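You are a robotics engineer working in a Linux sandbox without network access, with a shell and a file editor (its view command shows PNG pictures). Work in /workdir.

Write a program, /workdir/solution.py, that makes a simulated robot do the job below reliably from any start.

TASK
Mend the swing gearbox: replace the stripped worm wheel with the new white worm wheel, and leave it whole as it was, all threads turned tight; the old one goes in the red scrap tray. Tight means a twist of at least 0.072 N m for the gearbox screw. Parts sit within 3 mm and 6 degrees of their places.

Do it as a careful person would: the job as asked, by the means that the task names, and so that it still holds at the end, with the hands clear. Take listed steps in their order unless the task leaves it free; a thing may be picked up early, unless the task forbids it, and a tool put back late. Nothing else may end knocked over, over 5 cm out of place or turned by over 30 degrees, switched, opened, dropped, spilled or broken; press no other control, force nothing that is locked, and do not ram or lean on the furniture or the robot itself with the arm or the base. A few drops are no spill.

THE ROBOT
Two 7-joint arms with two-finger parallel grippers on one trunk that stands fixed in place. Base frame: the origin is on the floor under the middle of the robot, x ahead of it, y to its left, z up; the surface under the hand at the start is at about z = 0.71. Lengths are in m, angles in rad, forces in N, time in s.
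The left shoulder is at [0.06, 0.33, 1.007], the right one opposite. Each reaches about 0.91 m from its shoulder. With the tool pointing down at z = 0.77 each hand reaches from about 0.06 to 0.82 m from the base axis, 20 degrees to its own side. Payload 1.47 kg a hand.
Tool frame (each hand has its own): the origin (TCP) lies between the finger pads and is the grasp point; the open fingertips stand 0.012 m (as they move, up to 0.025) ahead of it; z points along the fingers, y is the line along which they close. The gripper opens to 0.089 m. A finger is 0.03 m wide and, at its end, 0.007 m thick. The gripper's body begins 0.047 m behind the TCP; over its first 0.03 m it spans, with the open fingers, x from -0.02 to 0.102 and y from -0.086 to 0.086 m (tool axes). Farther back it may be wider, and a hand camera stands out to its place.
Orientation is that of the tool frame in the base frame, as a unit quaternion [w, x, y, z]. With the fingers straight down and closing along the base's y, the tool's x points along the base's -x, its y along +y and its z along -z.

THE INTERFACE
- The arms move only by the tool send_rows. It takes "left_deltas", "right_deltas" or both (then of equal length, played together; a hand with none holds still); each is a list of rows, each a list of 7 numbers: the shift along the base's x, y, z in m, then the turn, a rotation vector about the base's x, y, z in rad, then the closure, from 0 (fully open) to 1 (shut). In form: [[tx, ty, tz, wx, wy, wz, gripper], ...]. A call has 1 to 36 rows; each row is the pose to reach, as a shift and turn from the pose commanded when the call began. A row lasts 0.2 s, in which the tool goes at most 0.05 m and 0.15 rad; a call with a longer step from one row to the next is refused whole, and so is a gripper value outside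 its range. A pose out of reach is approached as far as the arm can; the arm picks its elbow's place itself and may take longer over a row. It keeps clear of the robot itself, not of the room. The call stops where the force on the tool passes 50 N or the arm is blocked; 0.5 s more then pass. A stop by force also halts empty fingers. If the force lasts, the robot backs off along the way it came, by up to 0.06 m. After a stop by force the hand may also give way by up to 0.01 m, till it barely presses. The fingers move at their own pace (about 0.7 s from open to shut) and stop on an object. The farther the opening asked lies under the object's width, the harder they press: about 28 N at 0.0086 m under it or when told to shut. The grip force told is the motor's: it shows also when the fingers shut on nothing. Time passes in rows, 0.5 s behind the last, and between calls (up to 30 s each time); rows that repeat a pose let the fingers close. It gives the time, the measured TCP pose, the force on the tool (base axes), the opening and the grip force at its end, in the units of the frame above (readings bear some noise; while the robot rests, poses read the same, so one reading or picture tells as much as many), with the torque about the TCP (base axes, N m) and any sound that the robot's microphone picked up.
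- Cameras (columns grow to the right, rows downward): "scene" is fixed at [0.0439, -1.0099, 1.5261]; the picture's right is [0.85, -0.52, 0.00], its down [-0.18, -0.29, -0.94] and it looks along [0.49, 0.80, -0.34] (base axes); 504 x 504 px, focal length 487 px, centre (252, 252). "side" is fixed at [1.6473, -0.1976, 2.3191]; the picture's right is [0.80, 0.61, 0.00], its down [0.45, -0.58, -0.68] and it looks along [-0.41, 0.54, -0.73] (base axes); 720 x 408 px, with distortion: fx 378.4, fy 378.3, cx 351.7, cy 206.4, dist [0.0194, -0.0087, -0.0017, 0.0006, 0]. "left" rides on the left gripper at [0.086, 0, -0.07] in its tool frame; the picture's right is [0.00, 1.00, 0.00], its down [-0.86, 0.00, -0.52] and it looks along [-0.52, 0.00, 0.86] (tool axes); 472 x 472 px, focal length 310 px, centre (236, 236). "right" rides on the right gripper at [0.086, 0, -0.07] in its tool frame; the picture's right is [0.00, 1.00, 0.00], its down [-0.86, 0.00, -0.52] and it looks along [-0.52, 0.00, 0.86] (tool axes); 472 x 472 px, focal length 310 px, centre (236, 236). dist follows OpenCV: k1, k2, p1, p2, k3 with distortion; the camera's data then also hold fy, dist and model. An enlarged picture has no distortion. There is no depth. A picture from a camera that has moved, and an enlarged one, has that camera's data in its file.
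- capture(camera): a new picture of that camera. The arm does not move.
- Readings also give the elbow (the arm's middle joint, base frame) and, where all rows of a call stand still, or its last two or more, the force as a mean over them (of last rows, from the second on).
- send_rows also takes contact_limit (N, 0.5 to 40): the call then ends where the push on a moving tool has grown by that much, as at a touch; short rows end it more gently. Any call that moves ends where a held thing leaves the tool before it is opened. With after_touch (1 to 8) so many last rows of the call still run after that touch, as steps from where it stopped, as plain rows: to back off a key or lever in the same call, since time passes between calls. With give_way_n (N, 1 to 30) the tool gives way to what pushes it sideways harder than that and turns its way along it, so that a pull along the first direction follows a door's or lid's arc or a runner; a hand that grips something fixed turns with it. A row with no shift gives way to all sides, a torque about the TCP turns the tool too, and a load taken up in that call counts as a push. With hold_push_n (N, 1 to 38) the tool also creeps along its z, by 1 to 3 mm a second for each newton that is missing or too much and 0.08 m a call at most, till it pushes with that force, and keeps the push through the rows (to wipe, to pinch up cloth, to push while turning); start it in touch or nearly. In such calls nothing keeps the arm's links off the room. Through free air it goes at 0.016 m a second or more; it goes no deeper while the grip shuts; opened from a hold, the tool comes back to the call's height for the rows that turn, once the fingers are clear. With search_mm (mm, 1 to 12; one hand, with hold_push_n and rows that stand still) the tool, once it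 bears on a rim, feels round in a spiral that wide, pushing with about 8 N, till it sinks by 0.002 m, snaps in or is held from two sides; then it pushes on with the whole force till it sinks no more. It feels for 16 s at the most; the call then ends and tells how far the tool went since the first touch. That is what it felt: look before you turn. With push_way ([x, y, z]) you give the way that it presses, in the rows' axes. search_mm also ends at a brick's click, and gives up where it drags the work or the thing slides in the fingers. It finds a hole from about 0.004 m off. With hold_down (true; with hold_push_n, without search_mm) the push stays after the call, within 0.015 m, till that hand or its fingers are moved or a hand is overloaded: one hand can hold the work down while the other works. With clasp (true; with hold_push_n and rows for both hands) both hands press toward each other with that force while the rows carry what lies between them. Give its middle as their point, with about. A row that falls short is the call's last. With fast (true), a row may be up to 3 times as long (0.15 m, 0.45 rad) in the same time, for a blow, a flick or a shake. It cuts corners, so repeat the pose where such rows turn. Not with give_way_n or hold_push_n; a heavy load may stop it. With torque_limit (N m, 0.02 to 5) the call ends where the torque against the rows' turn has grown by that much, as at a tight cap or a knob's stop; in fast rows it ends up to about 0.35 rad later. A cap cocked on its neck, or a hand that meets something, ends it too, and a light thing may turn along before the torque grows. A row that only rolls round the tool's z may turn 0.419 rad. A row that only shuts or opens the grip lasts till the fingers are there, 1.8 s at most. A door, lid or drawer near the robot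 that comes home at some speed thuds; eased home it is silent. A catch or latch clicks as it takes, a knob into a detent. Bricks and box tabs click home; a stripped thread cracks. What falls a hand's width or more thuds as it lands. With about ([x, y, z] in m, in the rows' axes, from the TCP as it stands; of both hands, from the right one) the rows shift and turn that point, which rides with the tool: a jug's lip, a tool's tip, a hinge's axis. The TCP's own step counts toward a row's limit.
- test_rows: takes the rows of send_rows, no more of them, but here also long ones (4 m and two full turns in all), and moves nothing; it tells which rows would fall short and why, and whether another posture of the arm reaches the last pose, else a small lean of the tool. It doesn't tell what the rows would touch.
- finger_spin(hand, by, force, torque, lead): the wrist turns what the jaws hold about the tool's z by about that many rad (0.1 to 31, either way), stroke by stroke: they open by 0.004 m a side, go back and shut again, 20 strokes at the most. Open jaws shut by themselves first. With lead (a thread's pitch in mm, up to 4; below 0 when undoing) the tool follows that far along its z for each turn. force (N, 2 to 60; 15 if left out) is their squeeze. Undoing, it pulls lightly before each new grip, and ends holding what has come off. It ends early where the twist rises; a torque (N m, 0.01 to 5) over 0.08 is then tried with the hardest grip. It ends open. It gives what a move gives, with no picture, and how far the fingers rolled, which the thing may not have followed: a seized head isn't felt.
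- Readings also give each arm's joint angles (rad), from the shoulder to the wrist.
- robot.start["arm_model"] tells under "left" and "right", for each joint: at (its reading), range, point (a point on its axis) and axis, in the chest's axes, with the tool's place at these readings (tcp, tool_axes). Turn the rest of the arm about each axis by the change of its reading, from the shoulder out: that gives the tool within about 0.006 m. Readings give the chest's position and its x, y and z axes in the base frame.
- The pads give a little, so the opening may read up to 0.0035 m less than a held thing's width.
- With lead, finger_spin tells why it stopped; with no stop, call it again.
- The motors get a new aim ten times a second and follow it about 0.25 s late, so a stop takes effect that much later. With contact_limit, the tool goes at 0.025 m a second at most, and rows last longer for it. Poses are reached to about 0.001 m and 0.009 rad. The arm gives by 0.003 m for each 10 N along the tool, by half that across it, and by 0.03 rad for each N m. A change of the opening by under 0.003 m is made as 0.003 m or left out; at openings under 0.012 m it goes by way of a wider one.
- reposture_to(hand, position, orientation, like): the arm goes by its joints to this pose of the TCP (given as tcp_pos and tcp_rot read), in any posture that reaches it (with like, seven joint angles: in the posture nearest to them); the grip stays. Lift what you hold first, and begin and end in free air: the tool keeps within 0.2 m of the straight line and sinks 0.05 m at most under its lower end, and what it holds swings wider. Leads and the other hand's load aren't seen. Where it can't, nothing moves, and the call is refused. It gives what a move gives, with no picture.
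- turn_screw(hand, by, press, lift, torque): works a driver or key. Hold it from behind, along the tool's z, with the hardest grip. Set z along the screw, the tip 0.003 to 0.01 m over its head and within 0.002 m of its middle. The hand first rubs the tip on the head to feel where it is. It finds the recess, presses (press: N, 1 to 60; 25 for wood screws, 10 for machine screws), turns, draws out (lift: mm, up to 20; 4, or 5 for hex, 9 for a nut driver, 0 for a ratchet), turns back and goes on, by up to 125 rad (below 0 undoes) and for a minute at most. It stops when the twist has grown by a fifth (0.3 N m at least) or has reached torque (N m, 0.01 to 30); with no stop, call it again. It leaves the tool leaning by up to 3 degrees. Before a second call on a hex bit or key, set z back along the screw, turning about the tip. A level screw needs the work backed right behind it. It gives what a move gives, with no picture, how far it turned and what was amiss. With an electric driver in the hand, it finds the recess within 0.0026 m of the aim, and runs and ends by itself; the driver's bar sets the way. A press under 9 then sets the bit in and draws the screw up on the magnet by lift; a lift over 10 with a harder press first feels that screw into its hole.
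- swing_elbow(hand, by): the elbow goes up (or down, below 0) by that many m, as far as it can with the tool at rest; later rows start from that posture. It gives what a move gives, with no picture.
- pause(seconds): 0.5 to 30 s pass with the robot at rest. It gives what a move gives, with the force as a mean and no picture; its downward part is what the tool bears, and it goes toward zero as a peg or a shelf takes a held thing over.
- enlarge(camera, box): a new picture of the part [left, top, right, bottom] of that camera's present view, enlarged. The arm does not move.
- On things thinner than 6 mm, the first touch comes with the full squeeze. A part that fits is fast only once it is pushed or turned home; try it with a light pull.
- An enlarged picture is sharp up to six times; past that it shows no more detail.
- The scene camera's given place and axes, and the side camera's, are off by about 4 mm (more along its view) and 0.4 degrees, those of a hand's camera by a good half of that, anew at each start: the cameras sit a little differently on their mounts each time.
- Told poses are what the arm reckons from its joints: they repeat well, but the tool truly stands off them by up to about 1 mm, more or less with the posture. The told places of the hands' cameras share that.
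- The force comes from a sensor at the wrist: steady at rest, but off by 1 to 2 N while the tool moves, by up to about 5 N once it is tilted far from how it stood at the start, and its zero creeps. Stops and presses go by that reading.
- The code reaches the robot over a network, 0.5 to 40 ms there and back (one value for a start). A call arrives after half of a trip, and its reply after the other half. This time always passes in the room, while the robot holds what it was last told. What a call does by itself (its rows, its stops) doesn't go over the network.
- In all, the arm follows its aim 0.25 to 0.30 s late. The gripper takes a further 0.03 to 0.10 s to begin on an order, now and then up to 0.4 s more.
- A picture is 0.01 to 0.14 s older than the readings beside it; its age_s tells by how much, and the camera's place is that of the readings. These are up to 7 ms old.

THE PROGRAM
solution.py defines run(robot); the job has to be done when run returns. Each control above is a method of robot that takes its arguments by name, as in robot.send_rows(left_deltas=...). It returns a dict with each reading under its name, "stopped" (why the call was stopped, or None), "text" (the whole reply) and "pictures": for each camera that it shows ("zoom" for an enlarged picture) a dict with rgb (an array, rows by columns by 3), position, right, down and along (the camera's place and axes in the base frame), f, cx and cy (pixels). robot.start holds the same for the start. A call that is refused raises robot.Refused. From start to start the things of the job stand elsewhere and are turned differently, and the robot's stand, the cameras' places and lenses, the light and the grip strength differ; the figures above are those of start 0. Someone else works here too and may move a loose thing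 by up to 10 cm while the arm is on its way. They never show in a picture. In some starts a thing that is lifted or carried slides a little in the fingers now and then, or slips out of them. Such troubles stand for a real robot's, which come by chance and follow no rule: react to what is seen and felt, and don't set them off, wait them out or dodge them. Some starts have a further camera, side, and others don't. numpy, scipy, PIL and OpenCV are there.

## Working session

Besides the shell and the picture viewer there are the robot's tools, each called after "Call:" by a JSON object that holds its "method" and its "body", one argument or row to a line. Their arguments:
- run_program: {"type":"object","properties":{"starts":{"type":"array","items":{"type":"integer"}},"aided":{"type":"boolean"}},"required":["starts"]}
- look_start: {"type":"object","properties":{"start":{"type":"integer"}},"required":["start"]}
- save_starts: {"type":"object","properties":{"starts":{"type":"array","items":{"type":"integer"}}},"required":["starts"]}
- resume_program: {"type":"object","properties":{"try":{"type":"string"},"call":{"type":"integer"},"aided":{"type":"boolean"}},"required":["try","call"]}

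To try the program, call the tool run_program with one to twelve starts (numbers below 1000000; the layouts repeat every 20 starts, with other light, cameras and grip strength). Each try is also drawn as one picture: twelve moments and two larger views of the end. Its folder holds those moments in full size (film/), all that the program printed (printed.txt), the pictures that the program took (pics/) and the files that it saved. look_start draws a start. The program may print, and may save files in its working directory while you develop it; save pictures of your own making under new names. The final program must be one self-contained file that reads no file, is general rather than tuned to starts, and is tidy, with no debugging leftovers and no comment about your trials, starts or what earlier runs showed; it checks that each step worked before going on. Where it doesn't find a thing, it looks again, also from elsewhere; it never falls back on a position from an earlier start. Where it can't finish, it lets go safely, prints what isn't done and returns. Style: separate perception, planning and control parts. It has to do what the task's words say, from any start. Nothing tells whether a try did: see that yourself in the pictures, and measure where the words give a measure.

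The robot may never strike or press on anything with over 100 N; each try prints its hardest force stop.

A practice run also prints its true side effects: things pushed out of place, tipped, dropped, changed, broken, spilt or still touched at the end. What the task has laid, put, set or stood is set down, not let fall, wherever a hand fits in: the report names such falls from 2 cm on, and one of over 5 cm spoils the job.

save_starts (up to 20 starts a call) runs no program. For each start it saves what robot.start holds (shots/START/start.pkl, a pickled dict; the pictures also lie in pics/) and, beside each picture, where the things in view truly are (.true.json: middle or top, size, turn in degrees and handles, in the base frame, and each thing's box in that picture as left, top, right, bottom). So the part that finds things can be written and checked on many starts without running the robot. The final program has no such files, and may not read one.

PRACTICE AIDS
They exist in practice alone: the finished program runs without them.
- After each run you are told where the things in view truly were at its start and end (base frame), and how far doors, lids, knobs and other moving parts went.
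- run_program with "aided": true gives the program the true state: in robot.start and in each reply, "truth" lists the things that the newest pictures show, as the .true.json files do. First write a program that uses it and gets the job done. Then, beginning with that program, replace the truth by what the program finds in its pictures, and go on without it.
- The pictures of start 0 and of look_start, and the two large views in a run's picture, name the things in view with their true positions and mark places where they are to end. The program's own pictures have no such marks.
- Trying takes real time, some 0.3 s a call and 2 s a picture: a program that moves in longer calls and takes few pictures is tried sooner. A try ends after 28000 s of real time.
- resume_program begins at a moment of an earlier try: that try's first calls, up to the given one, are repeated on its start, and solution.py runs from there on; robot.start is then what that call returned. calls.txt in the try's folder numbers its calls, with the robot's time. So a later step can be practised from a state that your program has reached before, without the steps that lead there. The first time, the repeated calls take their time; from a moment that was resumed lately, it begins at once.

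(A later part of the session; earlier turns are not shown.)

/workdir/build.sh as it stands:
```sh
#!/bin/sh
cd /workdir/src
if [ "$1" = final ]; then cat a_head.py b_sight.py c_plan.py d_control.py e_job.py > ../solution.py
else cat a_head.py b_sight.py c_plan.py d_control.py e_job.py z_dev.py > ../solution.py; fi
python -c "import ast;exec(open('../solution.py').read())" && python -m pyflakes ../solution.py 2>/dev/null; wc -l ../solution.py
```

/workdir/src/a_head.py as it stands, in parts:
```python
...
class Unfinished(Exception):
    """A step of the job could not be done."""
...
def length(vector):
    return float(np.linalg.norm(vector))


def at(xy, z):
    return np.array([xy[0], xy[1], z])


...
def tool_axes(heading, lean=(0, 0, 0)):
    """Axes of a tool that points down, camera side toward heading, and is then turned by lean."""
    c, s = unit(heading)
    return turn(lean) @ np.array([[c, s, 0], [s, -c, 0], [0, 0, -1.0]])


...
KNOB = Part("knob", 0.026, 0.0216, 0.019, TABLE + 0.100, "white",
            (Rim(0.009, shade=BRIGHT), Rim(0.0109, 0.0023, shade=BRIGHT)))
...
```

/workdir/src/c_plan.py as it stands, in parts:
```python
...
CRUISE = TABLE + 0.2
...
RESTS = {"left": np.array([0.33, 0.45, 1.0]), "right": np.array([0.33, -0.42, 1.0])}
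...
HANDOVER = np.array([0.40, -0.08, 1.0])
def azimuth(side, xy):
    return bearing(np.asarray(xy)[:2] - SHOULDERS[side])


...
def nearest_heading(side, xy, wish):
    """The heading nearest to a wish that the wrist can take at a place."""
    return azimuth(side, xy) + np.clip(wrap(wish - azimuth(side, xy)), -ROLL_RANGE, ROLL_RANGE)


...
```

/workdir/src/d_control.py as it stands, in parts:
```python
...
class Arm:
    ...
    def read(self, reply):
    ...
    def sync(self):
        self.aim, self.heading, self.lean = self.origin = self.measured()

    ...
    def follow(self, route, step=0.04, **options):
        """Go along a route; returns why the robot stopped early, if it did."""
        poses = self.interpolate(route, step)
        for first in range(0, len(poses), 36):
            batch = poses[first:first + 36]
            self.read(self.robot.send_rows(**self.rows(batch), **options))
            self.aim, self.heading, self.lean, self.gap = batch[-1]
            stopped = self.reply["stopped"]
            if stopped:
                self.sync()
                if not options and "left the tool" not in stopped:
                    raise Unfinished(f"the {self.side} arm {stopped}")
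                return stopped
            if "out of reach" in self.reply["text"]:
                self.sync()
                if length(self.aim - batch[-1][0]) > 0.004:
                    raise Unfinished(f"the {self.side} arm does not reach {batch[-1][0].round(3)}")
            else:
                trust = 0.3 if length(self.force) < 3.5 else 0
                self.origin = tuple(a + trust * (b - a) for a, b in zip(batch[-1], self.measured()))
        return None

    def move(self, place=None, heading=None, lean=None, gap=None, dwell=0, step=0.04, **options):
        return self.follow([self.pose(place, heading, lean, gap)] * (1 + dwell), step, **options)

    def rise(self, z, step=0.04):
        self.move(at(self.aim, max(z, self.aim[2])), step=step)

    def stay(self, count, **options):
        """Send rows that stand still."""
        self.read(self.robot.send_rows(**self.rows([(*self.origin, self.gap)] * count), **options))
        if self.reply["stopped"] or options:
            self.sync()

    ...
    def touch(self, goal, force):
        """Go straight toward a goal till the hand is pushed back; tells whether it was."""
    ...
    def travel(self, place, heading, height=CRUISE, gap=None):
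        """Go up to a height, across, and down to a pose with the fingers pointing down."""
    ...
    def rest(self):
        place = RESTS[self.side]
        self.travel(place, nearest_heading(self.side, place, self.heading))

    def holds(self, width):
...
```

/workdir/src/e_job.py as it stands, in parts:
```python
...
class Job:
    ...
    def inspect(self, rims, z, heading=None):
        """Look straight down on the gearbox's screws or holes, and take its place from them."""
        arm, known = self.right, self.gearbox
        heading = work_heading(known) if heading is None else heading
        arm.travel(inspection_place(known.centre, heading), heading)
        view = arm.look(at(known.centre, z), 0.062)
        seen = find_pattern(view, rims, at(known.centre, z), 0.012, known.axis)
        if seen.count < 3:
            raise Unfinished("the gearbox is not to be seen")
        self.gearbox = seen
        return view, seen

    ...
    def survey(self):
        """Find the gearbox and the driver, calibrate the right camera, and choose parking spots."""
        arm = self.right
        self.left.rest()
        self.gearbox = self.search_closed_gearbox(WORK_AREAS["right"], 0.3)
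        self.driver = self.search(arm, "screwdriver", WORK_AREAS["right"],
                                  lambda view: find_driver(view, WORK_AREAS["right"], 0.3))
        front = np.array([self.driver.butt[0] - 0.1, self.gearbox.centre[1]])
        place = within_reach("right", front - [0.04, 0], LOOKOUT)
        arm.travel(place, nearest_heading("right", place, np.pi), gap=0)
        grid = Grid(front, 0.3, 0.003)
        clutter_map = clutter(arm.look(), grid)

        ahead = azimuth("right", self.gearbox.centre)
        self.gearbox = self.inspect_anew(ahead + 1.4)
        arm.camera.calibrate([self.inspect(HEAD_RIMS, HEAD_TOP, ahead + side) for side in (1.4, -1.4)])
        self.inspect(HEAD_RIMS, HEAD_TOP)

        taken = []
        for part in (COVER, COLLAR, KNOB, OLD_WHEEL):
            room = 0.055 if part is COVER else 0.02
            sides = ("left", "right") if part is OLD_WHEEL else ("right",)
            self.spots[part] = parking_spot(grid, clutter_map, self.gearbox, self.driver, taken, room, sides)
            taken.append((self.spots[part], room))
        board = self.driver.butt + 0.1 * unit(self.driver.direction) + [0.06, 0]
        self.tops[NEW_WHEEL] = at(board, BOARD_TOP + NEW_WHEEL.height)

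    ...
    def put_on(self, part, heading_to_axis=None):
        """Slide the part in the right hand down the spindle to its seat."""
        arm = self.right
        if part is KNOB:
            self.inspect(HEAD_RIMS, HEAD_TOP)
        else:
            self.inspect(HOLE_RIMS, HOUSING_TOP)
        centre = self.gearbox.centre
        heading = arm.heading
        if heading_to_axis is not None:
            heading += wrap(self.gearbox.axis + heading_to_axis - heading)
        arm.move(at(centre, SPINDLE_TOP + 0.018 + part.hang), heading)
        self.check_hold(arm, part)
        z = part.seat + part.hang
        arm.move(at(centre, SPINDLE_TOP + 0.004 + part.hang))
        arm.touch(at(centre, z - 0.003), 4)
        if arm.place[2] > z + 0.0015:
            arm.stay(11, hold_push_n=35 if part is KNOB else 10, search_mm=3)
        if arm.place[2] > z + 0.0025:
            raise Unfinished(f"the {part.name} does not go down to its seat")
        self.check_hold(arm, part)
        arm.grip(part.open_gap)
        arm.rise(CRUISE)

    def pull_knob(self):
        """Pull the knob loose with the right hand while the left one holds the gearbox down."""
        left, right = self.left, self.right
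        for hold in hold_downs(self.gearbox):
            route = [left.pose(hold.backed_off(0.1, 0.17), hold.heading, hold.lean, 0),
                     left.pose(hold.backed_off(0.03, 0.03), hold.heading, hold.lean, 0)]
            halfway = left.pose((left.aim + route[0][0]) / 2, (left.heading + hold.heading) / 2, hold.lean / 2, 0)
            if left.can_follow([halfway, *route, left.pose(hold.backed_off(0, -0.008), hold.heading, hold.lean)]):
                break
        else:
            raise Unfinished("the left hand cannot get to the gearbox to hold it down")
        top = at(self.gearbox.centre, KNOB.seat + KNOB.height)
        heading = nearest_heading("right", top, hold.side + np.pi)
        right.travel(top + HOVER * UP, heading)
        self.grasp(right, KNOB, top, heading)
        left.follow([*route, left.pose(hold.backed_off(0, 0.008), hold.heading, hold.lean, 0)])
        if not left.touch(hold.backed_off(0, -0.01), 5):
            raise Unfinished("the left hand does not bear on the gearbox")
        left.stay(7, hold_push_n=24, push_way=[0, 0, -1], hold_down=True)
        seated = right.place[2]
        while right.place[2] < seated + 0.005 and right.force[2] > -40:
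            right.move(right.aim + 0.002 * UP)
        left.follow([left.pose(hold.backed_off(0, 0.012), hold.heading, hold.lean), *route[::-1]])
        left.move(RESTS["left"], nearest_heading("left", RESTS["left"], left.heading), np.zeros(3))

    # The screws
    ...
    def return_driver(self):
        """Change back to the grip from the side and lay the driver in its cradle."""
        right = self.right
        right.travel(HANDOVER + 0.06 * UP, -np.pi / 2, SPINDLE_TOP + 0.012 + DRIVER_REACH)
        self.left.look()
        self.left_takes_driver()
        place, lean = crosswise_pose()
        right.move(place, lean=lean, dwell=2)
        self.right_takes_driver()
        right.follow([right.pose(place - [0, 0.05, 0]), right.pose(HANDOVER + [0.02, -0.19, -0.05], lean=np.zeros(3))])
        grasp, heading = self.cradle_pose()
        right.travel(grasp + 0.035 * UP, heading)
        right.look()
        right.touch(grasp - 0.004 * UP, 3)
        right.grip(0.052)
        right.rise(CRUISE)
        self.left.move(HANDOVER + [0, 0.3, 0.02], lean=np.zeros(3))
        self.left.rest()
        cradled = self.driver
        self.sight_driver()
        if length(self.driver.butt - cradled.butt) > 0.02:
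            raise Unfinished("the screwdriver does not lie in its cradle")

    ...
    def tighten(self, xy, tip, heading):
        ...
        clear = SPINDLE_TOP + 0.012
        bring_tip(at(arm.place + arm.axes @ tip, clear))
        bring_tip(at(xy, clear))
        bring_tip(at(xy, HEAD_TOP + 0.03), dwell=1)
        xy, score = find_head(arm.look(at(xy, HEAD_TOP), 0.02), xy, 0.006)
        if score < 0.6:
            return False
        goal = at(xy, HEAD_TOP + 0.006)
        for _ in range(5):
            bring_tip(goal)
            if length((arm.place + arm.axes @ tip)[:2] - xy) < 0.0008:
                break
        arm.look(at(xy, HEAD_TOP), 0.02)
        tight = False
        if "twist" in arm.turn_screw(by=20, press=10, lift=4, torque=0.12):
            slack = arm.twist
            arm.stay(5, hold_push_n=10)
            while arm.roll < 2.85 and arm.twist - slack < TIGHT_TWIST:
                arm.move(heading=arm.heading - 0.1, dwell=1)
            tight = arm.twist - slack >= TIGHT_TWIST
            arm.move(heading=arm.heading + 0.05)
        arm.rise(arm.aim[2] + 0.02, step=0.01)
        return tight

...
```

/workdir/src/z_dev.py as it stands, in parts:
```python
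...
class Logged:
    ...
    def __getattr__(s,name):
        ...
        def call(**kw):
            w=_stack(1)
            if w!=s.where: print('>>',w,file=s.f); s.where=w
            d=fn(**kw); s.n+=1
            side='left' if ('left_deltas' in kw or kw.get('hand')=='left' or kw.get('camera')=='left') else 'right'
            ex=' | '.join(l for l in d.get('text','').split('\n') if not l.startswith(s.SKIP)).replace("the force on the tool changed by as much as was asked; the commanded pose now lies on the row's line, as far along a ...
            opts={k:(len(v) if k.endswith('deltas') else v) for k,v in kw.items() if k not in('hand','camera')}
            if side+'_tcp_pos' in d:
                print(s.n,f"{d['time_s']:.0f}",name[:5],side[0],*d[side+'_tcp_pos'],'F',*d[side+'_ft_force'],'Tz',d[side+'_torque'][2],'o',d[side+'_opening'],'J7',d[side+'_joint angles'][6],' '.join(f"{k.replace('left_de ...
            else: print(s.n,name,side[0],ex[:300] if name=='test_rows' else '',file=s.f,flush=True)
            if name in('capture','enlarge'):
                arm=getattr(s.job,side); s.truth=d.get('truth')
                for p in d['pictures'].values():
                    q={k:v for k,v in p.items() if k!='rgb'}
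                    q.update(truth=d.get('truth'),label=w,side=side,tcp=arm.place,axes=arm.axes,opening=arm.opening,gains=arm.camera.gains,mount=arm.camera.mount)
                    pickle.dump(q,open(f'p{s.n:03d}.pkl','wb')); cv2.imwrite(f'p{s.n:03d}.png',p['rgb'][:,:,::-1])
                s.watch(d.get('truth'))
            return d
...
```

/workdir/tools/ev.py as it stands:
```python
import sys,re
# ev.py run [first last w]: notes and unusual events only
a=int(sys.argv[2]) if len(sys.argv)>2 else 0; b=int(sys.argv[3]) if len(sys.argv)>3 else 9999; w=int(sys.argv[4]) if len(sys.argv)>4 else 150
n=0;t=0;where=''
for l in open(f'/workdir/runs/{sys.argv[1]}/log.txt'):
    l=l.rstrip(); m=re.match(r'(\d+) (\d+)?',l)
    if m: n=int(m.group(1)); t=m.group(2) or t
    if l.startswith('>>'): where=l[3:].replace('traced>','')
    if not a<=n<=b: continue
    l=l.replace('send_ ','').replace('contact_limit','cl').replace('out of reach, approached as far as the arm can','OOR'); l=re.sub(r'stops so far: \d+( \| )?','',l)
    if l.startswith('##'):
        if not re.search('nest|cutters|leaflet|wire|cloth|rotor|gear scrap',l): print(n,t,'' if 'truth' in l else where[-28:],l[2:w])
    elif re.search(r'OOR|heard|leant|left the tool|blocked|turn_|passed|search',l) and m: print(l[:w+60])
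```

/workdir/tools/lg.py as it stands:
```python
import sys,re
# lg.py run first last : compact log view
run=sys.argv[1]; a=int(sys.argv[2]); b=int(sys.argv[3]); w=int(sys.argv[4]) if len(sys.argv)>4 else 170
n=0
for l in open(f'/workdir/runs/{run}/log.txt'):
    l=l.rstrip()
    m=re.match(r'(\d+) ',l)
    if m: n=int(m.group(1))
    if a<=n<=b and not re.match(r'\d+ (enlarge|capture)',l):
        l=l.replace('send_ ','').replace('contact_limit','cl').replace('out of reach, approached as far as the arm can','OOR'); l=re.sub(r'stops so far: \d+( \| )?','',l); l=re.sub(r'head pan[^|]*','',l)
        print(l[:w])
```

View /workdir/tmp/g.png

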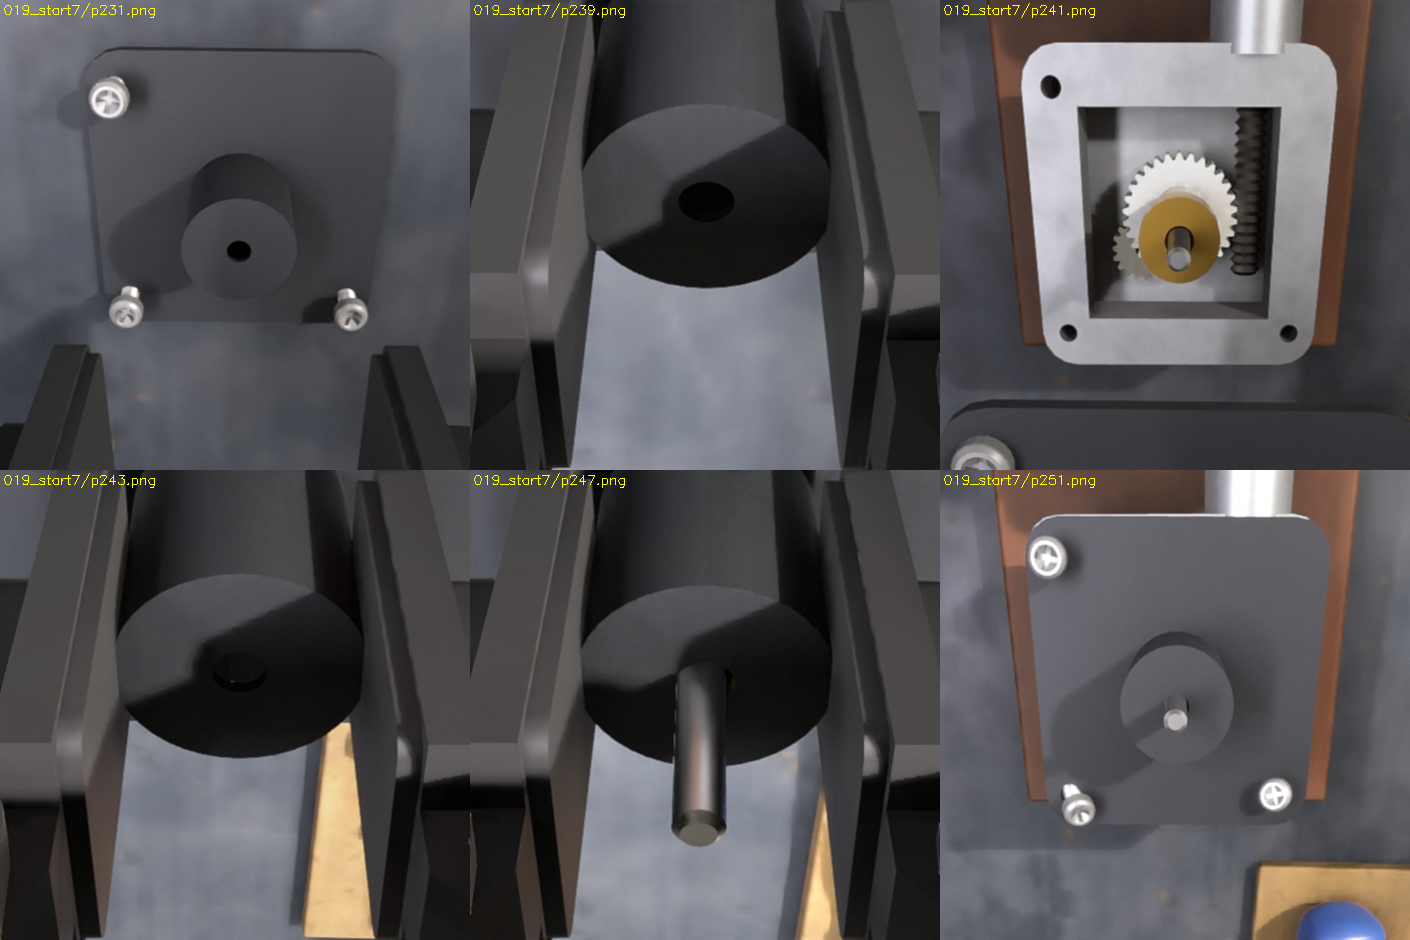

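```bash
cd /workdir && python - <<'EOF'
import re
def sub(f,a,b):
    s=open(f).read(); assert a in s,(f,a); open(f,'w').write(s.replace(a,b))
sub('src/d_control.py','''            else:
                trust = 0.3 if length(self.force) < 3.5 else 0
''','''            elif length(self.force) < 3.5:
                trust = 0.3 if length(self.place - self.aim) < 0.002 else 1
''')
sub('src/d_control.py','''        place = RESTS[self.side]
        self.travel(place, nearest_heading(self.side, place, self.heading))
''','''        """Go out of the way and take up the plain posture, with the wrist in the middle of its range."""
        place = RESTS[self.side]
        heading = azimuth(self.side, place)
        self.rise(CRUISE)
        self.move(place, np.clip(self.heading, heading - 1.5, heading + 1.5), np.zeros(3))
        x, y, z, w = Rotation.from_matrix(tool_axes(heading)).as_quat()
        plain = [-heading if self.side == "left" else heading, 0, 0, 2, 0, 1.3, 0]
        self.read(self.robot.reposture_to(hand=self.side, position=place.tolist(), orientation=[w, x, y, z], like=plain))
        self.sync()
''')
sub('src/e_job.py','''        left.move(RESTS["left"], nearest_heading("left", RESTS["left"], left.heading), np.zeros(3))
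''','''        left.rest()
''')
sub('src/e_job.py','''        arm.touch(at(centre, z - 0.003), 4)
        if arm.place[2] > z + 0.0015:
            arm.stay(11, hold_push_n=35 if part is KNOB else 10, search_mm=3)
''','''        for _ in range(5):
            before = arm.place[2]
            arm.touch(at(arm.aim, z - 0.003), 4)
            if z + 0.0015 < arm.place[2] > before - 0.001:
                arm.stay(11, hold_push_n=35 if part is KNOB else 10, search_mm=3)
            if arm.place[2] < z + 0.0015:
                break
''')
sub('src/e_job.py','''        if seen.count < 3:
            raise Unfinished("the gearbox is not to be seen")
''','''        if seen.count < 2:
            raise Unfinished("the gearbox is not to be seen")
''')
sub('src/e_job.py','''        self.left.move(HANDOVER + [0, 0.3, 0.02], lean=np.zeros(3))
''','')
sub('src/z_dev.py',"""'J7',d[side+'_joint angles'][6],""","""'J',*[round(x,1) for x in d[side+'_joint angles'][4:6]],round(d[side+'_joint angles'][6],2),""")
EOF
./build.sh
```

```text
1233 ../solution.py
```

Call:
{"method": "run_program", "body": {
  "starts": [100,101,102,103,104,105,106,107],
  "aided": true
}}

```text
start 100: the program ran to its end; ended at 129 s after 68 calls; force stops 0; side effects: none; picture: runs/020_start100/film.png
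truly, at the start (base frame, m): pedestal fan motor middle [0.497, -0.101, 0.766], turned -88.0 degrees; white worm wheel middle [0.536, -0.286, 0.736], turned 135.0 degrees; black gearbox cover middle [0.498, -0.151, 0.788], turned -88.0 degrees; gearbox screw middle [0.466, -0.122, 0.773], turned -88.0 degrees; gearbox screw middle [0.468, -0.182, 0.773], turned -88.0 degrees; gearbox screw middle [0.53, -0.18, 0.773], turned -88.0 degrees; cream pull knob middle [0.498, -0.151, 0.823], turned -88.0 degrees; gear scrap top [0.509, 0.087, 0.714], turned -80.0 degrees; red scrap tray middle [0.509, 0.087, 0.722], turned -80.0 degrees; blue screwdriver middle [0.467, -0.34, 0.733], turned -90.0 degrees; gear board middle [0.515, -0.34, 0.721], turned -90.0 degrees; gearbox leaflet middle [0.706, -0.098, 0.844], turned -90.0 degrees; copper wire middle [0.63, 0.333, 0.718]
truly, at the end (base frame, m): pedestal fan motor middle [0.496, -0.101, 0.766], turned -88.0 degrees; white worm wheel middle [0.536, -0.286, 0.736], turned 135.0 degrees; brass clutch collar middle [0.498, -0.151, 0.795], turned -88.0 degrees; black gearbox cover middle [0.498, -0.151, 0.788], turned -88.0 degrees; gearbox screw middle [0.466, -0.122, 0.777], turned 66.0 degrees; gearbox screw middle [0.467, -0.182, 0.773], turned -88.0 degrees; gearbox screw middle [0.529, -0.18, 0.773], turned -88.0 degrees; cream pull knob middle [0.388, -0.277, 0.723], turned -88.0 degrees; gear scrap top [0.509, 0.087, 0.714], turned -80.0 degrees; blue screwdriver middle [0.467, -0.34, 0.733], turned -90.0 degrees; gearbox leaflet middle [0.706, -0.098, 0.844], turned -90.0 degrees; red scrap tray middle [0.509, 0.087, 0.722], turned -80.0 degrees; gear board middle [0.515, -0.34, 0.721], turned -90.0 degrees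; wire spool middle [0.35, 0.794, 0.785], turned -90.0 degrees
at call 66 traced>undo_screws>feel_head>rise
Not finished: the right arm does not reach [ 0.466 -0.123  0.82 ].

start 101: the program ran to its end; ended at 295 s after 146 calls; force stops 0; side effects: gear cover is still touched; picture: runs/020_start101/film.png
truly, at the start (base frame, m): pedestal fan motor middle [0.665, 0.045, 0.766], turned -90.0 degrees; white worm wheel middle [0.717, -0.14, 0.736], turned 73.0 degrees; black gearbox cover middle [0.665, -0.005, 0.788], turned -90.0 degrees; gearbox screw middle [0.634, 0.025, 0.773], turned -90.0 degrees; gearbox screw middle [0.634, -0.035, 0.773], turned -90.0 degrees; gearbox screw middle [0.696, -0.035, 0.773], turned -90.0 degrees; cream pull knob middle [0.665, -0.005, 0.823], turned -90.0 degrees; gear scrap top [0.676, 0.24, 0.714], turned -76.0 degrees; red scrap tray middle [0.676, 0.24, 0.722], turned -76.0 degrees; blue screwdriver middle [0.612, -0.187, 0.733], turned -88.0 degrees; gear board middle [0.66, -0.186, 0.721], turned -88.0 degrees
truly, at the end (base frame, m): pedestal fan motor middle [0.664, 0.045, 0.766], turned -91.0 degrees; white worm wheel middle [0.717, -0.14, 0.736], turned 73.0 degrees; brass clutch collar middle [0.664, -0.005, 0.795], turned -91.0 degrees; black gearbox cover middle [0.664, -0.005, 0.794], turned -90.0 degrees; gearbox screw middle [0.633, 0.026, 0.779], turned 68.0 degrees; cream pull knob middle [0.53, 0.122, 0.723], turned -90.0 degrees; gear scrap top [0.676, 0.24, 0.714], turned -76.0 degrees; gearbox leaflet middle [0.856, 0.052, 0.844], turned -90.0 degrees; blue screwdriver middle [0.612, -0.187, 0.733], turned -88.0 degrees; gear board middle [0.66, -0.186, 0.721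], turned -88.0 degrees; red scrap tray middle [0.676, 0.24, 0.722], turned -76.0 degrees; red side cutters middle [1.081, 0.058, 0.719], turned 45.0 degrees
at call 144 traced>take_off>touch[cover]
Not finished: the cover does not come off.

start 102: the program ran to its end; ended at 132 s after 69 calls; force stops 0; side effects: none; picture: runs/020_start102/film.png
truly, at the start (base frame, m): pedestal fan motor middle [0.529, 0.009, 0.766], turned -91.0 degrees; white worm wheel middle [0.673, -0.203, 0.736], turned -73.0 degrees; black gearbox cover middle [0.528, -0.041, 0.788], turned -91.0 degrees; gearbox screw middle [0.498, -0.011, 0.773], turned -91.0 degrees; gearbox screw middle [0.497, -0.071, 0.773], turned -91.0 degrees; gearbox screw middle [0.559, -0.072, 0.773], turned -91.0 degrees; cream pull knob middle [0.528, -0.041, 0.823], turned -91.0 degrees; gear scrap top [0.621, 0.181, 0.714], turned -91.0 degrees; blue screwdriver middle [0.567, -0.24, 0.733], turned -90.0 degrees; gear board middle [0.615, -0.24, 0.721], turned -90.0 degrees; red scrap tray middle [0.621, 0.181, 0.722], turned -91.0 degrees
truly, at the end (base frame, m): pedestal fan motor middle [0.529, 0.009, 0.766], turned -92.0 degrees; white worm wheel middle [0.673, -0.203, 0.736], turned -73.0 degrees; brass clutch collar middle [0.527, -0.041, 0.795], turned -92.0 degrees; black gearbox cover middle [0.527, -0.041, 0.788], turned -92.0 degrees; gearbox screw middle [0.497, -0.01, 0.777], turned 77.0 degrees; gearbox screw middle [0.495, -0.07, 0.773], turned -92.0 degrees; gearbox screw middle [0.557, -0.072, 0.773], turned -92.0 degrees; cream pull knob middle [0.395, 0.07, 0.723], turned -91.0 degrees; gear scrap top [0.621, 0.181, 0.714], turned -91.0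 degrees; blue screwdriver middle [0.567, -0.24, 0.733], turned -90.0 degrees; red scrap tray middle [0.621, 0.181, 0.722], turned -91.0 degrees; gear board middle [0.615, -0.24, 0.721], turned -90.0 degrees; gearbox leaflet middle [0.806, 0.002, 0.844], turned -90.0 degrees
at call 67 traced>undo_screws>feel_head>rise
Not finished: the right arm does not reach [ 0.498 -0.01   0.82 ].

start 103: the program ran to its end; ended at 295 s after 133 calls; force stops 0; side effects: gear cover is still touched; picture: runs/020_start103/film.png
truly, at the start (base frame, m): pedestal fan motor middle [0.458, -0.098, 0.766], turned -83.0 degrees; white worm wheel middle [0.616, -0.312, 0.736], turned 158.0 degrees; black gearbox cover middle [0.464, -0.148, 0.788], turned -83.0 degrees; gearbox screw middle [0.43, -0.122, 0.773], turned -83.0 degrees; gearbox screw middle [0.437, -0.181, 0.773], turned -83.0 degrees; gearbox screw middle [0.499, -0.174, 0.773], turned -83.0 degrees; cream pull knob middle [0.464, -0.148, 0.823], turned -83.0 degrees; gear scrap top [0.612, 0.05, 0.714], turned -91.0 degrees; blue screwdriver middle [0.564, -0.341, 0.733], turned -90.0 degrees; gear board middle [0.612, -0.342, 0.721], turned -90.0 degrees; red scrap tray middle [0.612, 0.05, 0.722], turned -91.0 degrees
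truly, at the end (base frame, m): pedestal fan motor middle [0.457, -0.099, 0.766], turned -84.0 degrees; white worm wheel middle [0.616, -0.312, 0.736], turned 158.0 degrees; brass clutch collar middle [0.463, -0.148, 0.795], turned -84.0 degrees; black gearbox cover middle [0.463, -0.148, 0.793], turned -83.0 degrees; gearbox screw middle [0.429, -0.122, 0.777], turned 115.0 degrees; cream pull knob middle [0.343, -0.206, 0.723], turned -82.0 degrees; gear scrap top [0.612, 0.05, 0.714], turned -91.0 degrees; blue screwdriver middle [0.564, -0.341, 0.733], turned -90.0 degrees; red scrap tray middle [0.612, 0.05, 0.722], turned -91.0 degrees; gear board middle [0.612, -0.342, 0.721], turned -90.0 degrees; gearbox leaflet middle [0.806, -0.098, 0.844], turned -90.0 degrees; wire spool middle [0.45, 0.794, 0.785], turned -90.0 degrees
at call 131 traced>take_off>touch[cover]
Not finished: the cover does not come off.

start 104: the program ran to its end; ended at 292 s after 136 calls; force stops 0; side effects: gear cover is still touched; picture: runs/020_start104/film.png
truly, at the start (base frame, m): pedestal fan motor middle [0.469, -0.052, 0.766], turned -97.0 degrees; white worm wheel middle [0.53, -0.282, 0.736], turned -29.0 degrees; black gearbox cover middle [0.464, -0.101, 0.788], turned -97.0 degrees; gearbox screw middle [0.436, -0.068, 0.773], turned -97.0 degrees; gearbox screw middle [0.429, -0.128, 0.773], turned -97.0 degrees; gearbox screw middle [0.491, -0.135, 0.773], turned -97.0 degrees; cream pull knob middle [0.464, -0.101, 0.823], turned -97.0 degrees; gear scrap top [0.523, 0.143, 0.714], turned -90.0 degrees; blue screwdriver middle [0.467, -0.29, 0.733], turned -90.0 degrees; gear board middle [0.515, -0.29, 0.721], turned -90.0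 degrees; red scrap tray middle [0.523, 0.143, 0.722], turned -90.0 degrees; gearbox leaflet middle [0.706, -0.048, 0.844], turned -90.0 degrees; copper wire middle [0.63, 0.383, 0.718]
truly, at the end (base frame, m): pedestal fan motor middle [0.467, -0.052, 0.766], turned -98.0 degrees; white worm wheel middle [0.53, -0.282, 0.736], turned -29.0 degrees; brass clutch collar middle [0.46, -0.102, 0.795], turned -98.0 degrees; black gearbox cover middle [0.46, -0.101, 0.793], turned -97.0 degrees; gearbox screw middle [0.434, -0.067, 0.778], turned 67.0 degrees; cream pull knob middle [0.338, 0.006, 0.723], turned -96.0 degrees; gear scrap top [0.523, 0.143, 0.714], turned -90.0 degrees; blue screwdriver middle [0.467, -0.29, 0.733], turned -90.0 degrees; gear board middle [0.515, -0.29, 0.721], turned -90.0 degrees; gearbox leaflet middle [0.706, -0.048, 0.844], turned -90.0 degrees; red scrap tray middle [0.523, 0.143, 0.722], turned -90.0 degrees; lower motor cover middle [0.45, -0.19, 0.449], turned -90.0 degrees; motor nest middle [0.45, -0.19, 0.44], turned -90.0 degrees; wire spool middle [0.35, 0.844, 0.785], turned -90.0 degrees
at call 134 traced>take_off>touch[cover]
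Not finished: the cover does not come off.

start 105: the program ran to its end; ended at 271 s after 123 calls; force stops 0; side effects: none; picture: runs/020_start105/film.png
truly, at the start (base frame, m): pedestal fan motor middle [0.538, 0.051, 0.766], turned -95.0 degrees; white worm wheel middle [0.61, -0.142, 0.736], turned -1.0 degrees; black gearbox cover middle [0.534, 0.001, 0.788], turned -95.0 degrees; gearbox screw middle [0.506, 0.033, 0.773], turned -95.0 degrees; gearbox screw middle [0.5, -0.026, 0.773], turned -95.0 degrees; gearbox screw middle [0.562, -0.032, 0.773], turned -95.0 degrees; cream pull knob middle [0.534, 0.001, 0.823], turned -95.0 degrees; gear scrap top [0.624, 0.239, 0.714], turned -79.0 degrees; red scrap tray middle [0.624, 0.239, 0.722], turned -79.0 degrees; blue screwdriver middle [0.561, -0.203, 0.733], turned -92.0 degrees; gear board middle [0.609, -0.205, 0.721], turned -92.0 degrees
truly, at the end (base frame, m): pedestal fan motor middle [0.538, 0.05, 0.766], turned -95.0 degrees; white worm wheel middle [0.61, -0.142, 0.736], turned -1.0 degrees; brass clutch collar middle [0.534, 0.001, 0.795], turned -95.0 degrees; black gearbox cover middle [0.534, 0.001, 0.788], turned -97.0 degrees; gearbox screw middle [0.506, 0.034, 0.778], turned 85.0 degrees; gearbox screw middle [0.5, -0.026, 0.778], turned 51.0 degrees; gearbox screw middle [0.562, -0.032, 0.777], turned 69.0 degrees; cream pull knob middle [0.406, 0.111, 0.723], turned -95.0 degrees; gear scrap top [0.624, 0.239, 0.714], turned -79.0 degrees; blue screwdriver middle [0.561, -0.203, 0.733], turned -92.0 degrees; gear board middle [0.609, -0.205, 0.721], turned -92.0 degrees; gearbox leaflet middle [0.806, 0.052, 0.844], turned -90.0 degrees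; red scrap tray middle [0.624, 0.239, 0.722], turned -79.0 degrees
at call 121 traced>undo_screws>feel_head>rise
Not finished: the right arm does not reach [ 0.562 -0.031  0.82 ].

start 106: the program ran to its end; ended at 134 s after 67 calls; force stops 0; side effects: none; picture: runs/020_start106/film.png
truly, at the start (base frame, m): pedestal fan motor middle [0.503, -0.058, 0.766], turned -91.0 degrees; white worm wheel middle [0.524, -0.291, 0.736], turned 8.0 degrees; black gearbox cover middle [0.502, -0.108, 0.788], turned -91.0 degrees; gearbox screw middle [0.472, -0.077, 0.773], turned -91.0 degrees; gearbox screw middle [0.47, -0.137, 0.773], turned -91.0 degrees; gearbox screw middle [0.532, -0.138, 0.773], turned -91.0 degrees; cream pull knob middle [0.502, -0.108, 0.823], turned -91.0 degrees; gear scrap top [0.525, 0.121, 0.714], turned -87.0 degrees; red scrap tray middle [0.525, 0.121, 0.722], turned -87.0 degrees; gearbox leaflet middle [0.706, -0.048, 0.844], turned -90.0 degrees; blue screwdriver middle [0.467, -0.29, 0.733], turned -90.0 degrees; gear board middle [0.515, -0.29, 0.721], turned -90.0 degrees; copper wire middle [0.63, 0.383, 0.718]
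truly, at the end (base frame, m): pedestal fan motor middle [0.501, -0.06, 0.766], turned -91.0 degrees; white worm wheel middle [0.524, -0.291, 0.736], turned 8.0 degrees; brass clutch collar middle [0.5, -0.11, 0.795], turned -91.0 degrees; black gearbox cover middle [0.5, -0.11, 0.788], turned -91.0 degrees; gearbox screw middle [0.47, -0.079, 0.776], turned 178.0 degrees; gearbox screw middle [0.468, -0.139, 0.773], turned -91.0 degrees; gearbox screw middle [0.53, -0.14, 0.773], turned -91.0 degrees; cream pull knob middle [0.369, 0.0, 0.723], turned -91.0 degrees; gear scrap top [0.525, 0.121, 0.714], turned -87.0 degrees; blue screwdriver middle [0.467, -0.29, 0.733], turned -90.0 degrees; red scrap tray middle [0.525, 0.121, 0.722], turned -87.0 degrees; gearbox leaflet middle [0.706, -0.048, 0.844], turned -90.0 degrees; gear board middle [0.515, -0.29, 0.721], turned -90.0 degrees; motor nest middle [0.45, -0.19, 0.44], turned -90.0 degrees; wire spool middle [0.35, 0.844, 0.785], turned -90.0 degrees
at call 64 traced>undo_screws>spin
CRASH Refused('row 1 steps farther than a row can; nothing moved')

start 107: the program ran to its end; ended at 240 s after 111 calls; force stops 0; side effects: gear cover is still touched; picture: runs/020_start107/film.png
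truly, at the start (base frame, m): pedestal fan motor middle [0.499, 0.0, 0.766], turned -88.0 degrees; white worm wheel middle [0.616, -0.232, 0.736], turned -180.0 degrees; black gearbox cover middle [0.501, -0.05, 0.788], turned -88.0 degrees; gearbox screw middle [0.469, -0.022, 0.773], turned -88.0 degrees; gearbox screw middle [0.471, -0.082, 0.773], turned -88.0 degrees; gearbox screw middle [0.533, -0.079, 0.773], turned -88.0 degrees; cream pull knob middle [0.501, -0.05, 0.823], turned -88.0 degrees; gear scrap top [0.611, 0.193, 0.714], turned -81.0 degrees; blue screwdriver middle [0.567, -0.24, 0.733], turned -90.0 degrees; gear board middle [0.615, -0.24, 0.721], turned -90.0 degrees; red scrap tray middle [0.611, 0.193, 0.722], turned -81.0 degrees; gearbox leaflet middle [0.806, 0.002, 0.844], turned -90.0 degrees
truly, at the end (base frame, m): pedestal fan motor middle [0.498, 0.0, 0.766], turned -88.0 degrees; white worm wheel middle [0.616, -0.232, 0.736], turned -180.0 degrees; black gearbox cover middle [0.501, -0.05, 0.788], turned -88.0 degrees; gearbox screw middle [0.468, -0.022, 0.778], turned 72.0 degrees; gearbox screw middle [0.471, -0.081, 0.778], turned 71.0 degrees; gearbox screw middle [0.532, -0.079, 0.774], turned 121.0 degrees; cream pull knob middle [0.36, 0.013, 0.723], turned -87.0 degrees; gear scrap top [0.611, 0.193, 0.714], turned -81.0 degrees; blue screwdriver middle [0.567, -0.24, 0.733], turned -90.0 degrees; gear board middle [0.615, -0.24, 0.721], turned -90.0 degrees; gearbox leaflet middle [0.806, 0.002, 0.844], turned -90.0 degrees; red scrap tray middle [0.611, 0.193, 0.722], turned -81.0 degrees
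at call 108 traced>undo_screws>spin
CRASH Refused('row 1 steps farther than a row can; nothing moved')
```

```bash
cd /workdir && python tools/lg.py 020_start100 1 2 200; python tools/lg.py 020_start100 32 37 200; python tools/lg.py 020_start100 47 67 220; echo; python tools/lg.py 020_start106 56 66 220; echo; python tools/lg.py 020_start103 120 132 200; python tools/ev.py 020_start103 45 133
```

```text
1 1 l 0.4527 0.0965 1.0449 F -0.1 -0.2 0.1 Tz 0.01 o 0.0887 J 0.0 1.3 -2.61 n=1
>> traced>survey>rest
2 4 l 0.3297 0.4499 0.9995 F 0.2 -0.1 0.2 Tz -0.01 o 0.0887 J -0.1 1.3 -1.38 n=15
32 49 l 0.3296 0.4496 1.0003 F -0.2 -0.4 0.1 Tz 0.01 o 0.0 J -0.0 1.3 -1.46 n=18
33 51 repos l 0.3296 0.4499 0.9999 F 0.3 0.0 0.1 Tz 0.0 o 0.0 J -0.0 1.3 0.0 position=[0.33, 0.45, 1.0] orientation=[np.float64(0.0), np.float64(0.9782156072717959), np.float64(0.20759148751784456), n
>> traced>take_off>touch[knob]
34 52 r 0.4993 -0.1522 0.86 F -0.2 -0.3 -0.3 Tz 0.01 o 0.0215 J 0.3 0.8 1.1 n=1 cl=7
>> traced>take_off>rise[knob]
35 53 r 0.4986 -0.1518 0.8724 F 0.3 -0.1 -0.1 Tz 0.0 o 0.0215 J 0.3 0.9 1.14 n=2
>> traced>take_off>check_hold[knob]
## truth cream pull knob [0.498, -0.151, 0.854] -88.0 1
## find_part [(([ 0.4975, -0.1513,0.8666]), 0.9583690762519836)]
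## check_hold 0.0012074767078499148
>> traced>set_down>travel[knob]
37 56 r 0.3881 -0.2784 0.7671 F 0.3 0.0 0.2 Tz 0.01 o 0.0215 J -0.0 0.4 1.1 n=9
>> traced>set_down>check_hold[knob]
47 70 r 0.4663 -0.1223 0.8015 F -0.2 0.2 0.9 Tz 0.0 o 0.016 J -0.4 0.7 2.9 n=1
48 74 r 0.4657 -0.1222 0.8023 F -2.5 1.9 0.0 Tz 0.01 o 0.0088 J -1.2 1.2 -1.82 n=14
49 77 r 0.4671 -0.1234 0.8023 F 0.1 0.0 0.1 Tz 0.01 o 0.0155 J -0.4 0.7 2.9 n=14
50 81 r 0.4657 -0.1222 0.8028 F -3.3 0.1 0.0 Tz -0.01 o 0.0088 J -1.2 1.2 -1.82 n=14
51 84 r 0.4667 -0.1228 0.8025 F 0.2 -0.5 0.1 Tz 0.0 o 0.0155 J -0.4 0.7 2.91 n=14
52 88 r 0.4659 -0.1223 0.8031 F -1.0 0.5 -0.1 Tz 0.01 o 0.0088 J -1.2 1.2 -1.81 n=14
53 91 r 0.4664 -0.1229 0.8022 F 0.4 -0.3 0.1 Tz 0.0 o 0.0155 J -0.4 0.7 2.91 n=14
54 94 r 0.466 -0.1224 0.8029 F -3.6 0.0 0.1 Tz 0.01 o 0.0088 J -1.2 1.2 -1.82 n=14
55 96 r 0.4665 -0.1224 0.8028 F 0.3 -0.4 0.1 Tz 0.0 o 0.0155 J -1.6 1.8 -3.06 n=26 right hand OOR: row 4 (row 4: joint 7 at its end (1 is at the shoulder); short by 0.0 m and 0.262 rad)
56 98 r 0.4659 -0.1223 0.8026 F -0.1 -0.4 0.2 Tz -0.01 o 0.0088 J -1.6 1.8 -1.72 n=5
57 102 r 0.467 -0.1223 0.8019 F 0.5 -0.4 0.1 Tz 0.0 o 0.0155 J -0.5 0.7 2.96 n=14
58 106 r 0.4659 -0.1223 0.8028 F 0.1 2.9 -0.1 Tz -0.01 o 0.0088 J -1.2 1.2 -1.8 n=14
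59 109 r 0.4665 -0.1226 0.8021 F 0.2 -0.1 0.1 Tz 0.01 o 0.016 J -0.5 0.7 2.96 n=14
60 112 r 0.466 -0.1225 0.8025 F 0.3 3.6 0.1 Tz 0.0 o 0.0088 J -1.2 1.3 -1.8 n=14
61 115 r 0.466 -0.1231 0.8031 F 0.3 -0.5 0.0 Tz 0.0 o 0.016 J -1.5 1.7 -3.06 n=26 right hand OOR: row 4 (row 4: joint 7 at its end (1 is at the shoulder); short by 0.0 m and 0.262 rad)
62 116 r 0.4652 -0.1223 0.803 F -2.0 -0.2 0.5 Tz 0.0 o 0.0092 J -1.5 1.7 -1.73 n=5
63 121 r 0.4664 -0.1233 0.8015 F 0.1 -0.5 0.3 Tz 0.0 o 0.016 J -0.6 0.8 3.06 n=14
64 124 r 0.4656 -0.1224 0.8022 F -5.1 -0.1 0.2 Tz -0.01 o 0.0088 J -1.3 1.3 -1.78 n=14
>> traced>undo_screws>spin>grip>stay
65 126 r 0.4656 -0.1224 0.8022 F 0.2 -0.3 -0.1 Tz 0.0 o 0.0155 J -1.3 1.3 -1.79 n=3
>> traced>undo_screws>feel_head>rise
66 129 r 0.4667 -0.1228 0.8075 F 0.2 -0.3 0.1 Tz 0.0 o 0.0155 J -1.5 1.7 -3.06 n=36 right hand OOR: row 11 (row 11: joint 7 at its end (1 is at the shoulder); short by 0.001 m and 0.175 rad)
## FAILED Traceback (most recent call last):
  File "solution.py", line 1225, in traced
    try: body(self)
         ~~~~^^^^^^
  File "solution.py", line 1127, in run
    self.undo_screws()
    ~~~~~~~~~~~~~~~~^^
  File "solution.py", line 939, in undo_screws
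    missing = THREAD - self.feel_head(xy)
                       ~~~~~~~~~~~~~~^^^^
  File "solution.py", line 1214, in wrapped
    r=fn(*a,**k); robot.note(name,str(r).replace('array','').replace('\n','').replace('  ','')[:260]); return r
  File "solution.py", line 910, in feel_head
    arm.rise(HEAD_TOP + FINGERTIP + 0.016)
    ~~~~~~~~^^^^^^^^^^^^^^^^^^^^^^^^^^^^^^
  File "solution.py", line 625, in rise
    self.move(at(self.aim, max(z, self.aim[2])), step=step)
    ~~~~~~~~~^^^^^^^^^^^^^^^^^^^^^^^^^^^^^^^^^^^^^^^^^^^^^^
  File "solution.py", line 622, in move
    return self.follow([self.pose(place, heading, lean, gap)] * (1 + dwell), step, **options)
           ~~~~~~~~~~~^^^^^^^^^^^^^^^^^^^^^^^^^^^^^^^^^^^^^^^^^^^^^^^^^^^^^^^^^^^^^^^^^^^^^^^
  File "solution.py", line 615, in follow
    raise Unfinished(f"the {self.side} arm does not reach {batch[-1][0].round(3)}")
<run_path>.Unfinished: the right arm does not reach [ 0.466 -0.123  0.82 ]

>> traced
## truth screws [0.466, -0.122, 0.777] 0 [0.467, -0.182, 0.773] 0 [0.529, -0.18, 0.773] 0

56 104 r 0.4716 -0.0752 0.8028 F 0.4 0.2 0.3 Tz -0.01 o 0.0155 J 1.6 1.8 1.76 n=36
57 109 r 0.4756 -0.0805 0.8036 F 6.5 -4.9 0.0 Tz 0.01 o 0.0086 J -0.2 0.7 -2.48 n=14
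58 112 r 0.4696 -0.079 0.8028 F 0.3 0.0 -0.2 Tz 0.0 o 0.0155 J -1.7 1.9 -3.06 n=26 right hand OOR: row 4 (row 4: joint 7 at its end (1 is at the shoulder); short by 0.002 m and 0.297 rad)
59 114 r 0.4725 -0.0802 0.8025 F -0.9 -7.3 1.0 Tz 0.0 o 0.0086 J -1.6 1.8 -1.76 n=5
60 121 r 0.4737 -0.0763 0.8026 F -0.4 -5.2 -0.9 Tz 0.01 o 0.0166 J 1.5 1.7 3.06 n=17
61 122 r 0.4732 -0.08 0.8027 F -4.4 -11.2 1.3 Tz 0.03 o 0.0086 J 1.5 1.7 3.06 n=29 right hand OOR: row 1 (row 1: joint 7 at its end (1 is at the shoulder); short by 0.0 m and 0.401 rad)
62 126 r 0.4732 -0.0722 0.8026 F 0.0 -0.1 0.0 Tz 0.0 o 0.0155 J 1.5 1.6 1.77 n=11
63 130 r 0.4752 -0.0783 0.8037 F 7.6 0.7 -0.1 Tz 0.0 o 0.0086 J 0.7 0.8 -3.06 n=14
64 134 r 0.4711 -0.0791 0.803 F 0.0 -0.2 -0.1 Tz 0.0 o 0.0155 J -1.5 1.6 -3.06 n=36 right hand OOR: row 10 (row 10: joint 7 at its end (1 is at the shoulder); short by 0.0 m and 0.07 rad)
## FAILED Traceback (most recent call last):
  File "solution.py", line 1225, in traced
    try: body(self)
         ~~~~^^^^^^
  File "solution.py", line 1127, in run
    self.undo_screws()
    ~~~~~~~~~~~~~~~~^^
  File "solution.py", line 938, in undo_screws
    self.spin(xy, 1, strokes)
    ~~~~~~~~~^^^^^^^^^^^^^^^^
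  File "solution.py", line 929, in spin
    arm.follow([arm.pose(gap=SCREW_GAP), arm.pose(start, first, np.zeros(3), SCREW_GAP)])
    ~~~~~~~~~~^^^^^^^^^^^^^^^^^^^^^^^^^^^^^^^^^^^^^^^^^^^^^^^^^^^^^^^^^^^^^^^^^^^^^^^^^^^
  File "solution.py", line 604, in follow
    self.read(self.robot.send_rows(**self.rows(batch), **options))
              ~~~~~~~~~~~~~~~~~~~~^^^^^^^^^^^^^^^^^^^^^^^^^^^^^^^
  File "solution.py", line 1192, in call
    d=fn(**kw); s.n+=1
           ~~~~~~~~~~~~^^
Refused: row 1 steps farther than a row can; nothing moved

>> traced
## truth pedestal fan motor [0.501, -0.06, 0.766] -91.0 0
## truth brass clutch collar [0.5, -0.11, 0.795] -91.0 0
## truth black gearbox cover [0.5, -0.11, 0.788] -91.0 0
## truth screws [0.468, -0.139, 0.773] 0 [0.47, -0.079, 0.776] 0 [0.53, -0.14, 0.773] 0
## mount [ 0.0006  0.0007  0.003  -0.0013  0.0004  0.0001]

120 282 r 0.4978 -0.1726 0.8022 F 0.5 0.1 0.0 Tz 0.0 o 0.0156 J 0.2 0.6 -2.75 n=3
>> traced>undo_screws>feel_head>rise
121 283 r 0.4979 -0.173 0.8211 F 0.6 0.2 0.4 Tz 0.01 o 0.0156 J 0.2 0.7 -2.73 n=1
>> traced>undo_screws>feel_head>grip>stay
122 284 r 0.4979 -0.173 0.8211 F 0.3 0.1 0.4 Tz 0.01 o 0.0 J 0.2 0.7 -2.73 n=3
>> traced>undo_screws>feel_head>touch
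123 286 r 0.4978 -0.1731 0.8094 F 0.6 -0.1 0.8 Tz 0.0 o 0.0 J 0.2 0.7 -2.75 n=1 cl=2 stopped in row 1 (right hand): touch
>> traced>undo_screws>feel_head>rise
124 286 r 0.4971 -0.1732 0.8212 F 0.3 0.2 0.1 Tz 0.0 o 0.0 J 0.2 0.7 -2.73 n=1
## feel_head 0.0042999999999999705
>> traced>inspect>travel
125 288 r 0.4699 -0.1945 0.9146 F 0.2 0.2 0.2 Tz 0.0 o 0.0 J -0.1 0.9 -1.33 n=8
>> traced>inspect
## truth screws [0.429, -0.122, 0.777] 0 [0.436, -0.181, 0.778] 0 [0.498, -0.174, 0.778] 0
## find_pattern Pattern(centre=([ 0.4635, -0.1477]), axis=np.float64(1.6842275003917841), places=([[ 0.4293, -0.1216], [ 0.4363, -0.1808], [ 0.4976, -0.1741]]), scores=([1.0851, 1.1913, 1.1952]))
>> traced>take_off>grasp[cover]
127 290 r 0.4636 -0.1477 0.84 F 0.1 0.1 -0.1 Tz 0.0 o 0.0432 J 0.1 0.7 -1.33 n=3
>> traced>take_off>grasp>touch[cover]
128 292 r 0.4634 -0.1479 0.8116 F 0.5 0.2 0.6 Tz 0.0 o 0.0432 J 0.2 0.6 -1.38 n=1 cl=4
>> traced>take_off>grasp>grip>stay[cover]
129 293 r 0.4631 -0.1475 0.8118 F 0.3 -0.1 -0.1 Tz 0.01 o 0.0269 J 0.2 0.6 -1.37 n=3
>> traced>take_off>grasp>check_hold[cover]
## find_part [(([ 0.4629, -0.1484,0.804 ]), 0.5673977136611938)]
## check_hold 0.0009178235124466774
>> traced>take_off>touch[cover]
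131 294 r 0.463 -0.1475 0.8169 F 0.5 -0.2 -0.3 Tz 0.0 o 0.0269 J 0.1 0.7 -1.35 n=1 cl=7 stopped in row 1 (right hand): touch
## FAILED Traceback (most recent call last):
  File "solution.py", line 1225, in traced
    try: body(self)
         ~~~~^^^^^^
  File "solution.py", line 1135, in run
    self.take_off(part, heading)
    ~~~~~~~~~~~~~^^^^^^^^^^^^^^^
  File "solution.py", line 828, in take_off
    raise Unfinished(f"the {part.name} does not come off")
<run_path>.Unfinished: the cover does not come off

>> traced
## truth black gearbox cover [0.463, -0.148, 0.793] -83.0 2
49 78 r 0.4313 -0.1224 0.8037 F 0.3 -0.2 -0.1 Tz -0.01 o 0.0156 J -1.5 1.6 -3.06 n=26 right hand OOR: row 4 (row 4: joint 7 at its end (1 is at the shoulder); short by 0.0 m and 0.244 rad)
61 121 r 0.4305 -0.123 0.8029 F 0.1 -0.1 0.3 Tz 0.0 o 0.0156 J -1.5 1.6 -3.06 n=26 right hand OOR: row 4 (row 4: joint 7 at its end (1 is at the shoulder); short by 0.0 m and 0.244 rad)
69 136 undo_screws>feel_head>rise  feel_head 0.0040000000000000036
71 139   truth screws [0.43, -0.122, 0.777] 0 [0.437, -0.181, 0.773] 0 [0.499, -0.174, 0.773] 0
71 139 undo_screws>inspect  find_pattern Pattern(centre=([ 0.4644, -0.148 ]), axis=np.float64(1.693669602543058), places=([[ 0.43, -0.1222], [ 0.4375, -0.1812], [ 0.4987, -0.1
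96 211 undo_screws>feel_head>rise  feel_head 0.0042999999999999705
98 213   truth screws [0.43, -0.122, 0.777] 0 [0.437, -0.181, 0.778] 0 [0.499, -0.174, 0.773] 0
98 213 undo_screws>inspect  find_pattern Pattern(centre=([ 0.4641, -0.1478]), axis=np.float64(1.6959849579968254), places=([[ 0.4299, -0.122 ], [ 0.4371, -0.1817], [ 0.4981, -
107 238 r 0.4975 -0.1711 0.8029 F 0.6 0.0 0.2 Tz -0.01 o 0.0156 J 0.0 0.6 -3.06 n=26 right hand OOR: row 2 (row 2: joint 3, 7 at its end (1 is at the shoulder); short by 0.002 m and 0.349 rad)
124 286 undo_screws>feel_head>rise  feel_head 0.0042999999999999705
126 288   truth screws [0.429, -0.122, 0.777] 0 [0.436, -0.181, 0.778] 0 [0.498, -0.174, 0.778] 0
126 288 inspect  find_pattern Pattern(centre=([ 0.4635, -0.1477]), axis=np.float64(1.6842275003917841), places=([[ 0.4293, -0.1216], [ 0.4363, -0.1808], [ 0.4976, -
130 293 _off>grasp>check_hold[cover]  find_part [(([ 0.4629, -0.1484,0.804 ]), 0.5673977136611938)]
130 293 _off>grasp>check_hold[cover]  check_hold 0.0009178235124466774
131 294 take_off>touch[cover]  FAILED Traceback (most recent call last):
132 294   truth black gearbox cover [0.463, -0.148, 0.793] -83.0 2
133 294 traced  mount [ 0.0014  0.0014  0.     -0.0014  0.0008  0.0003]
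```

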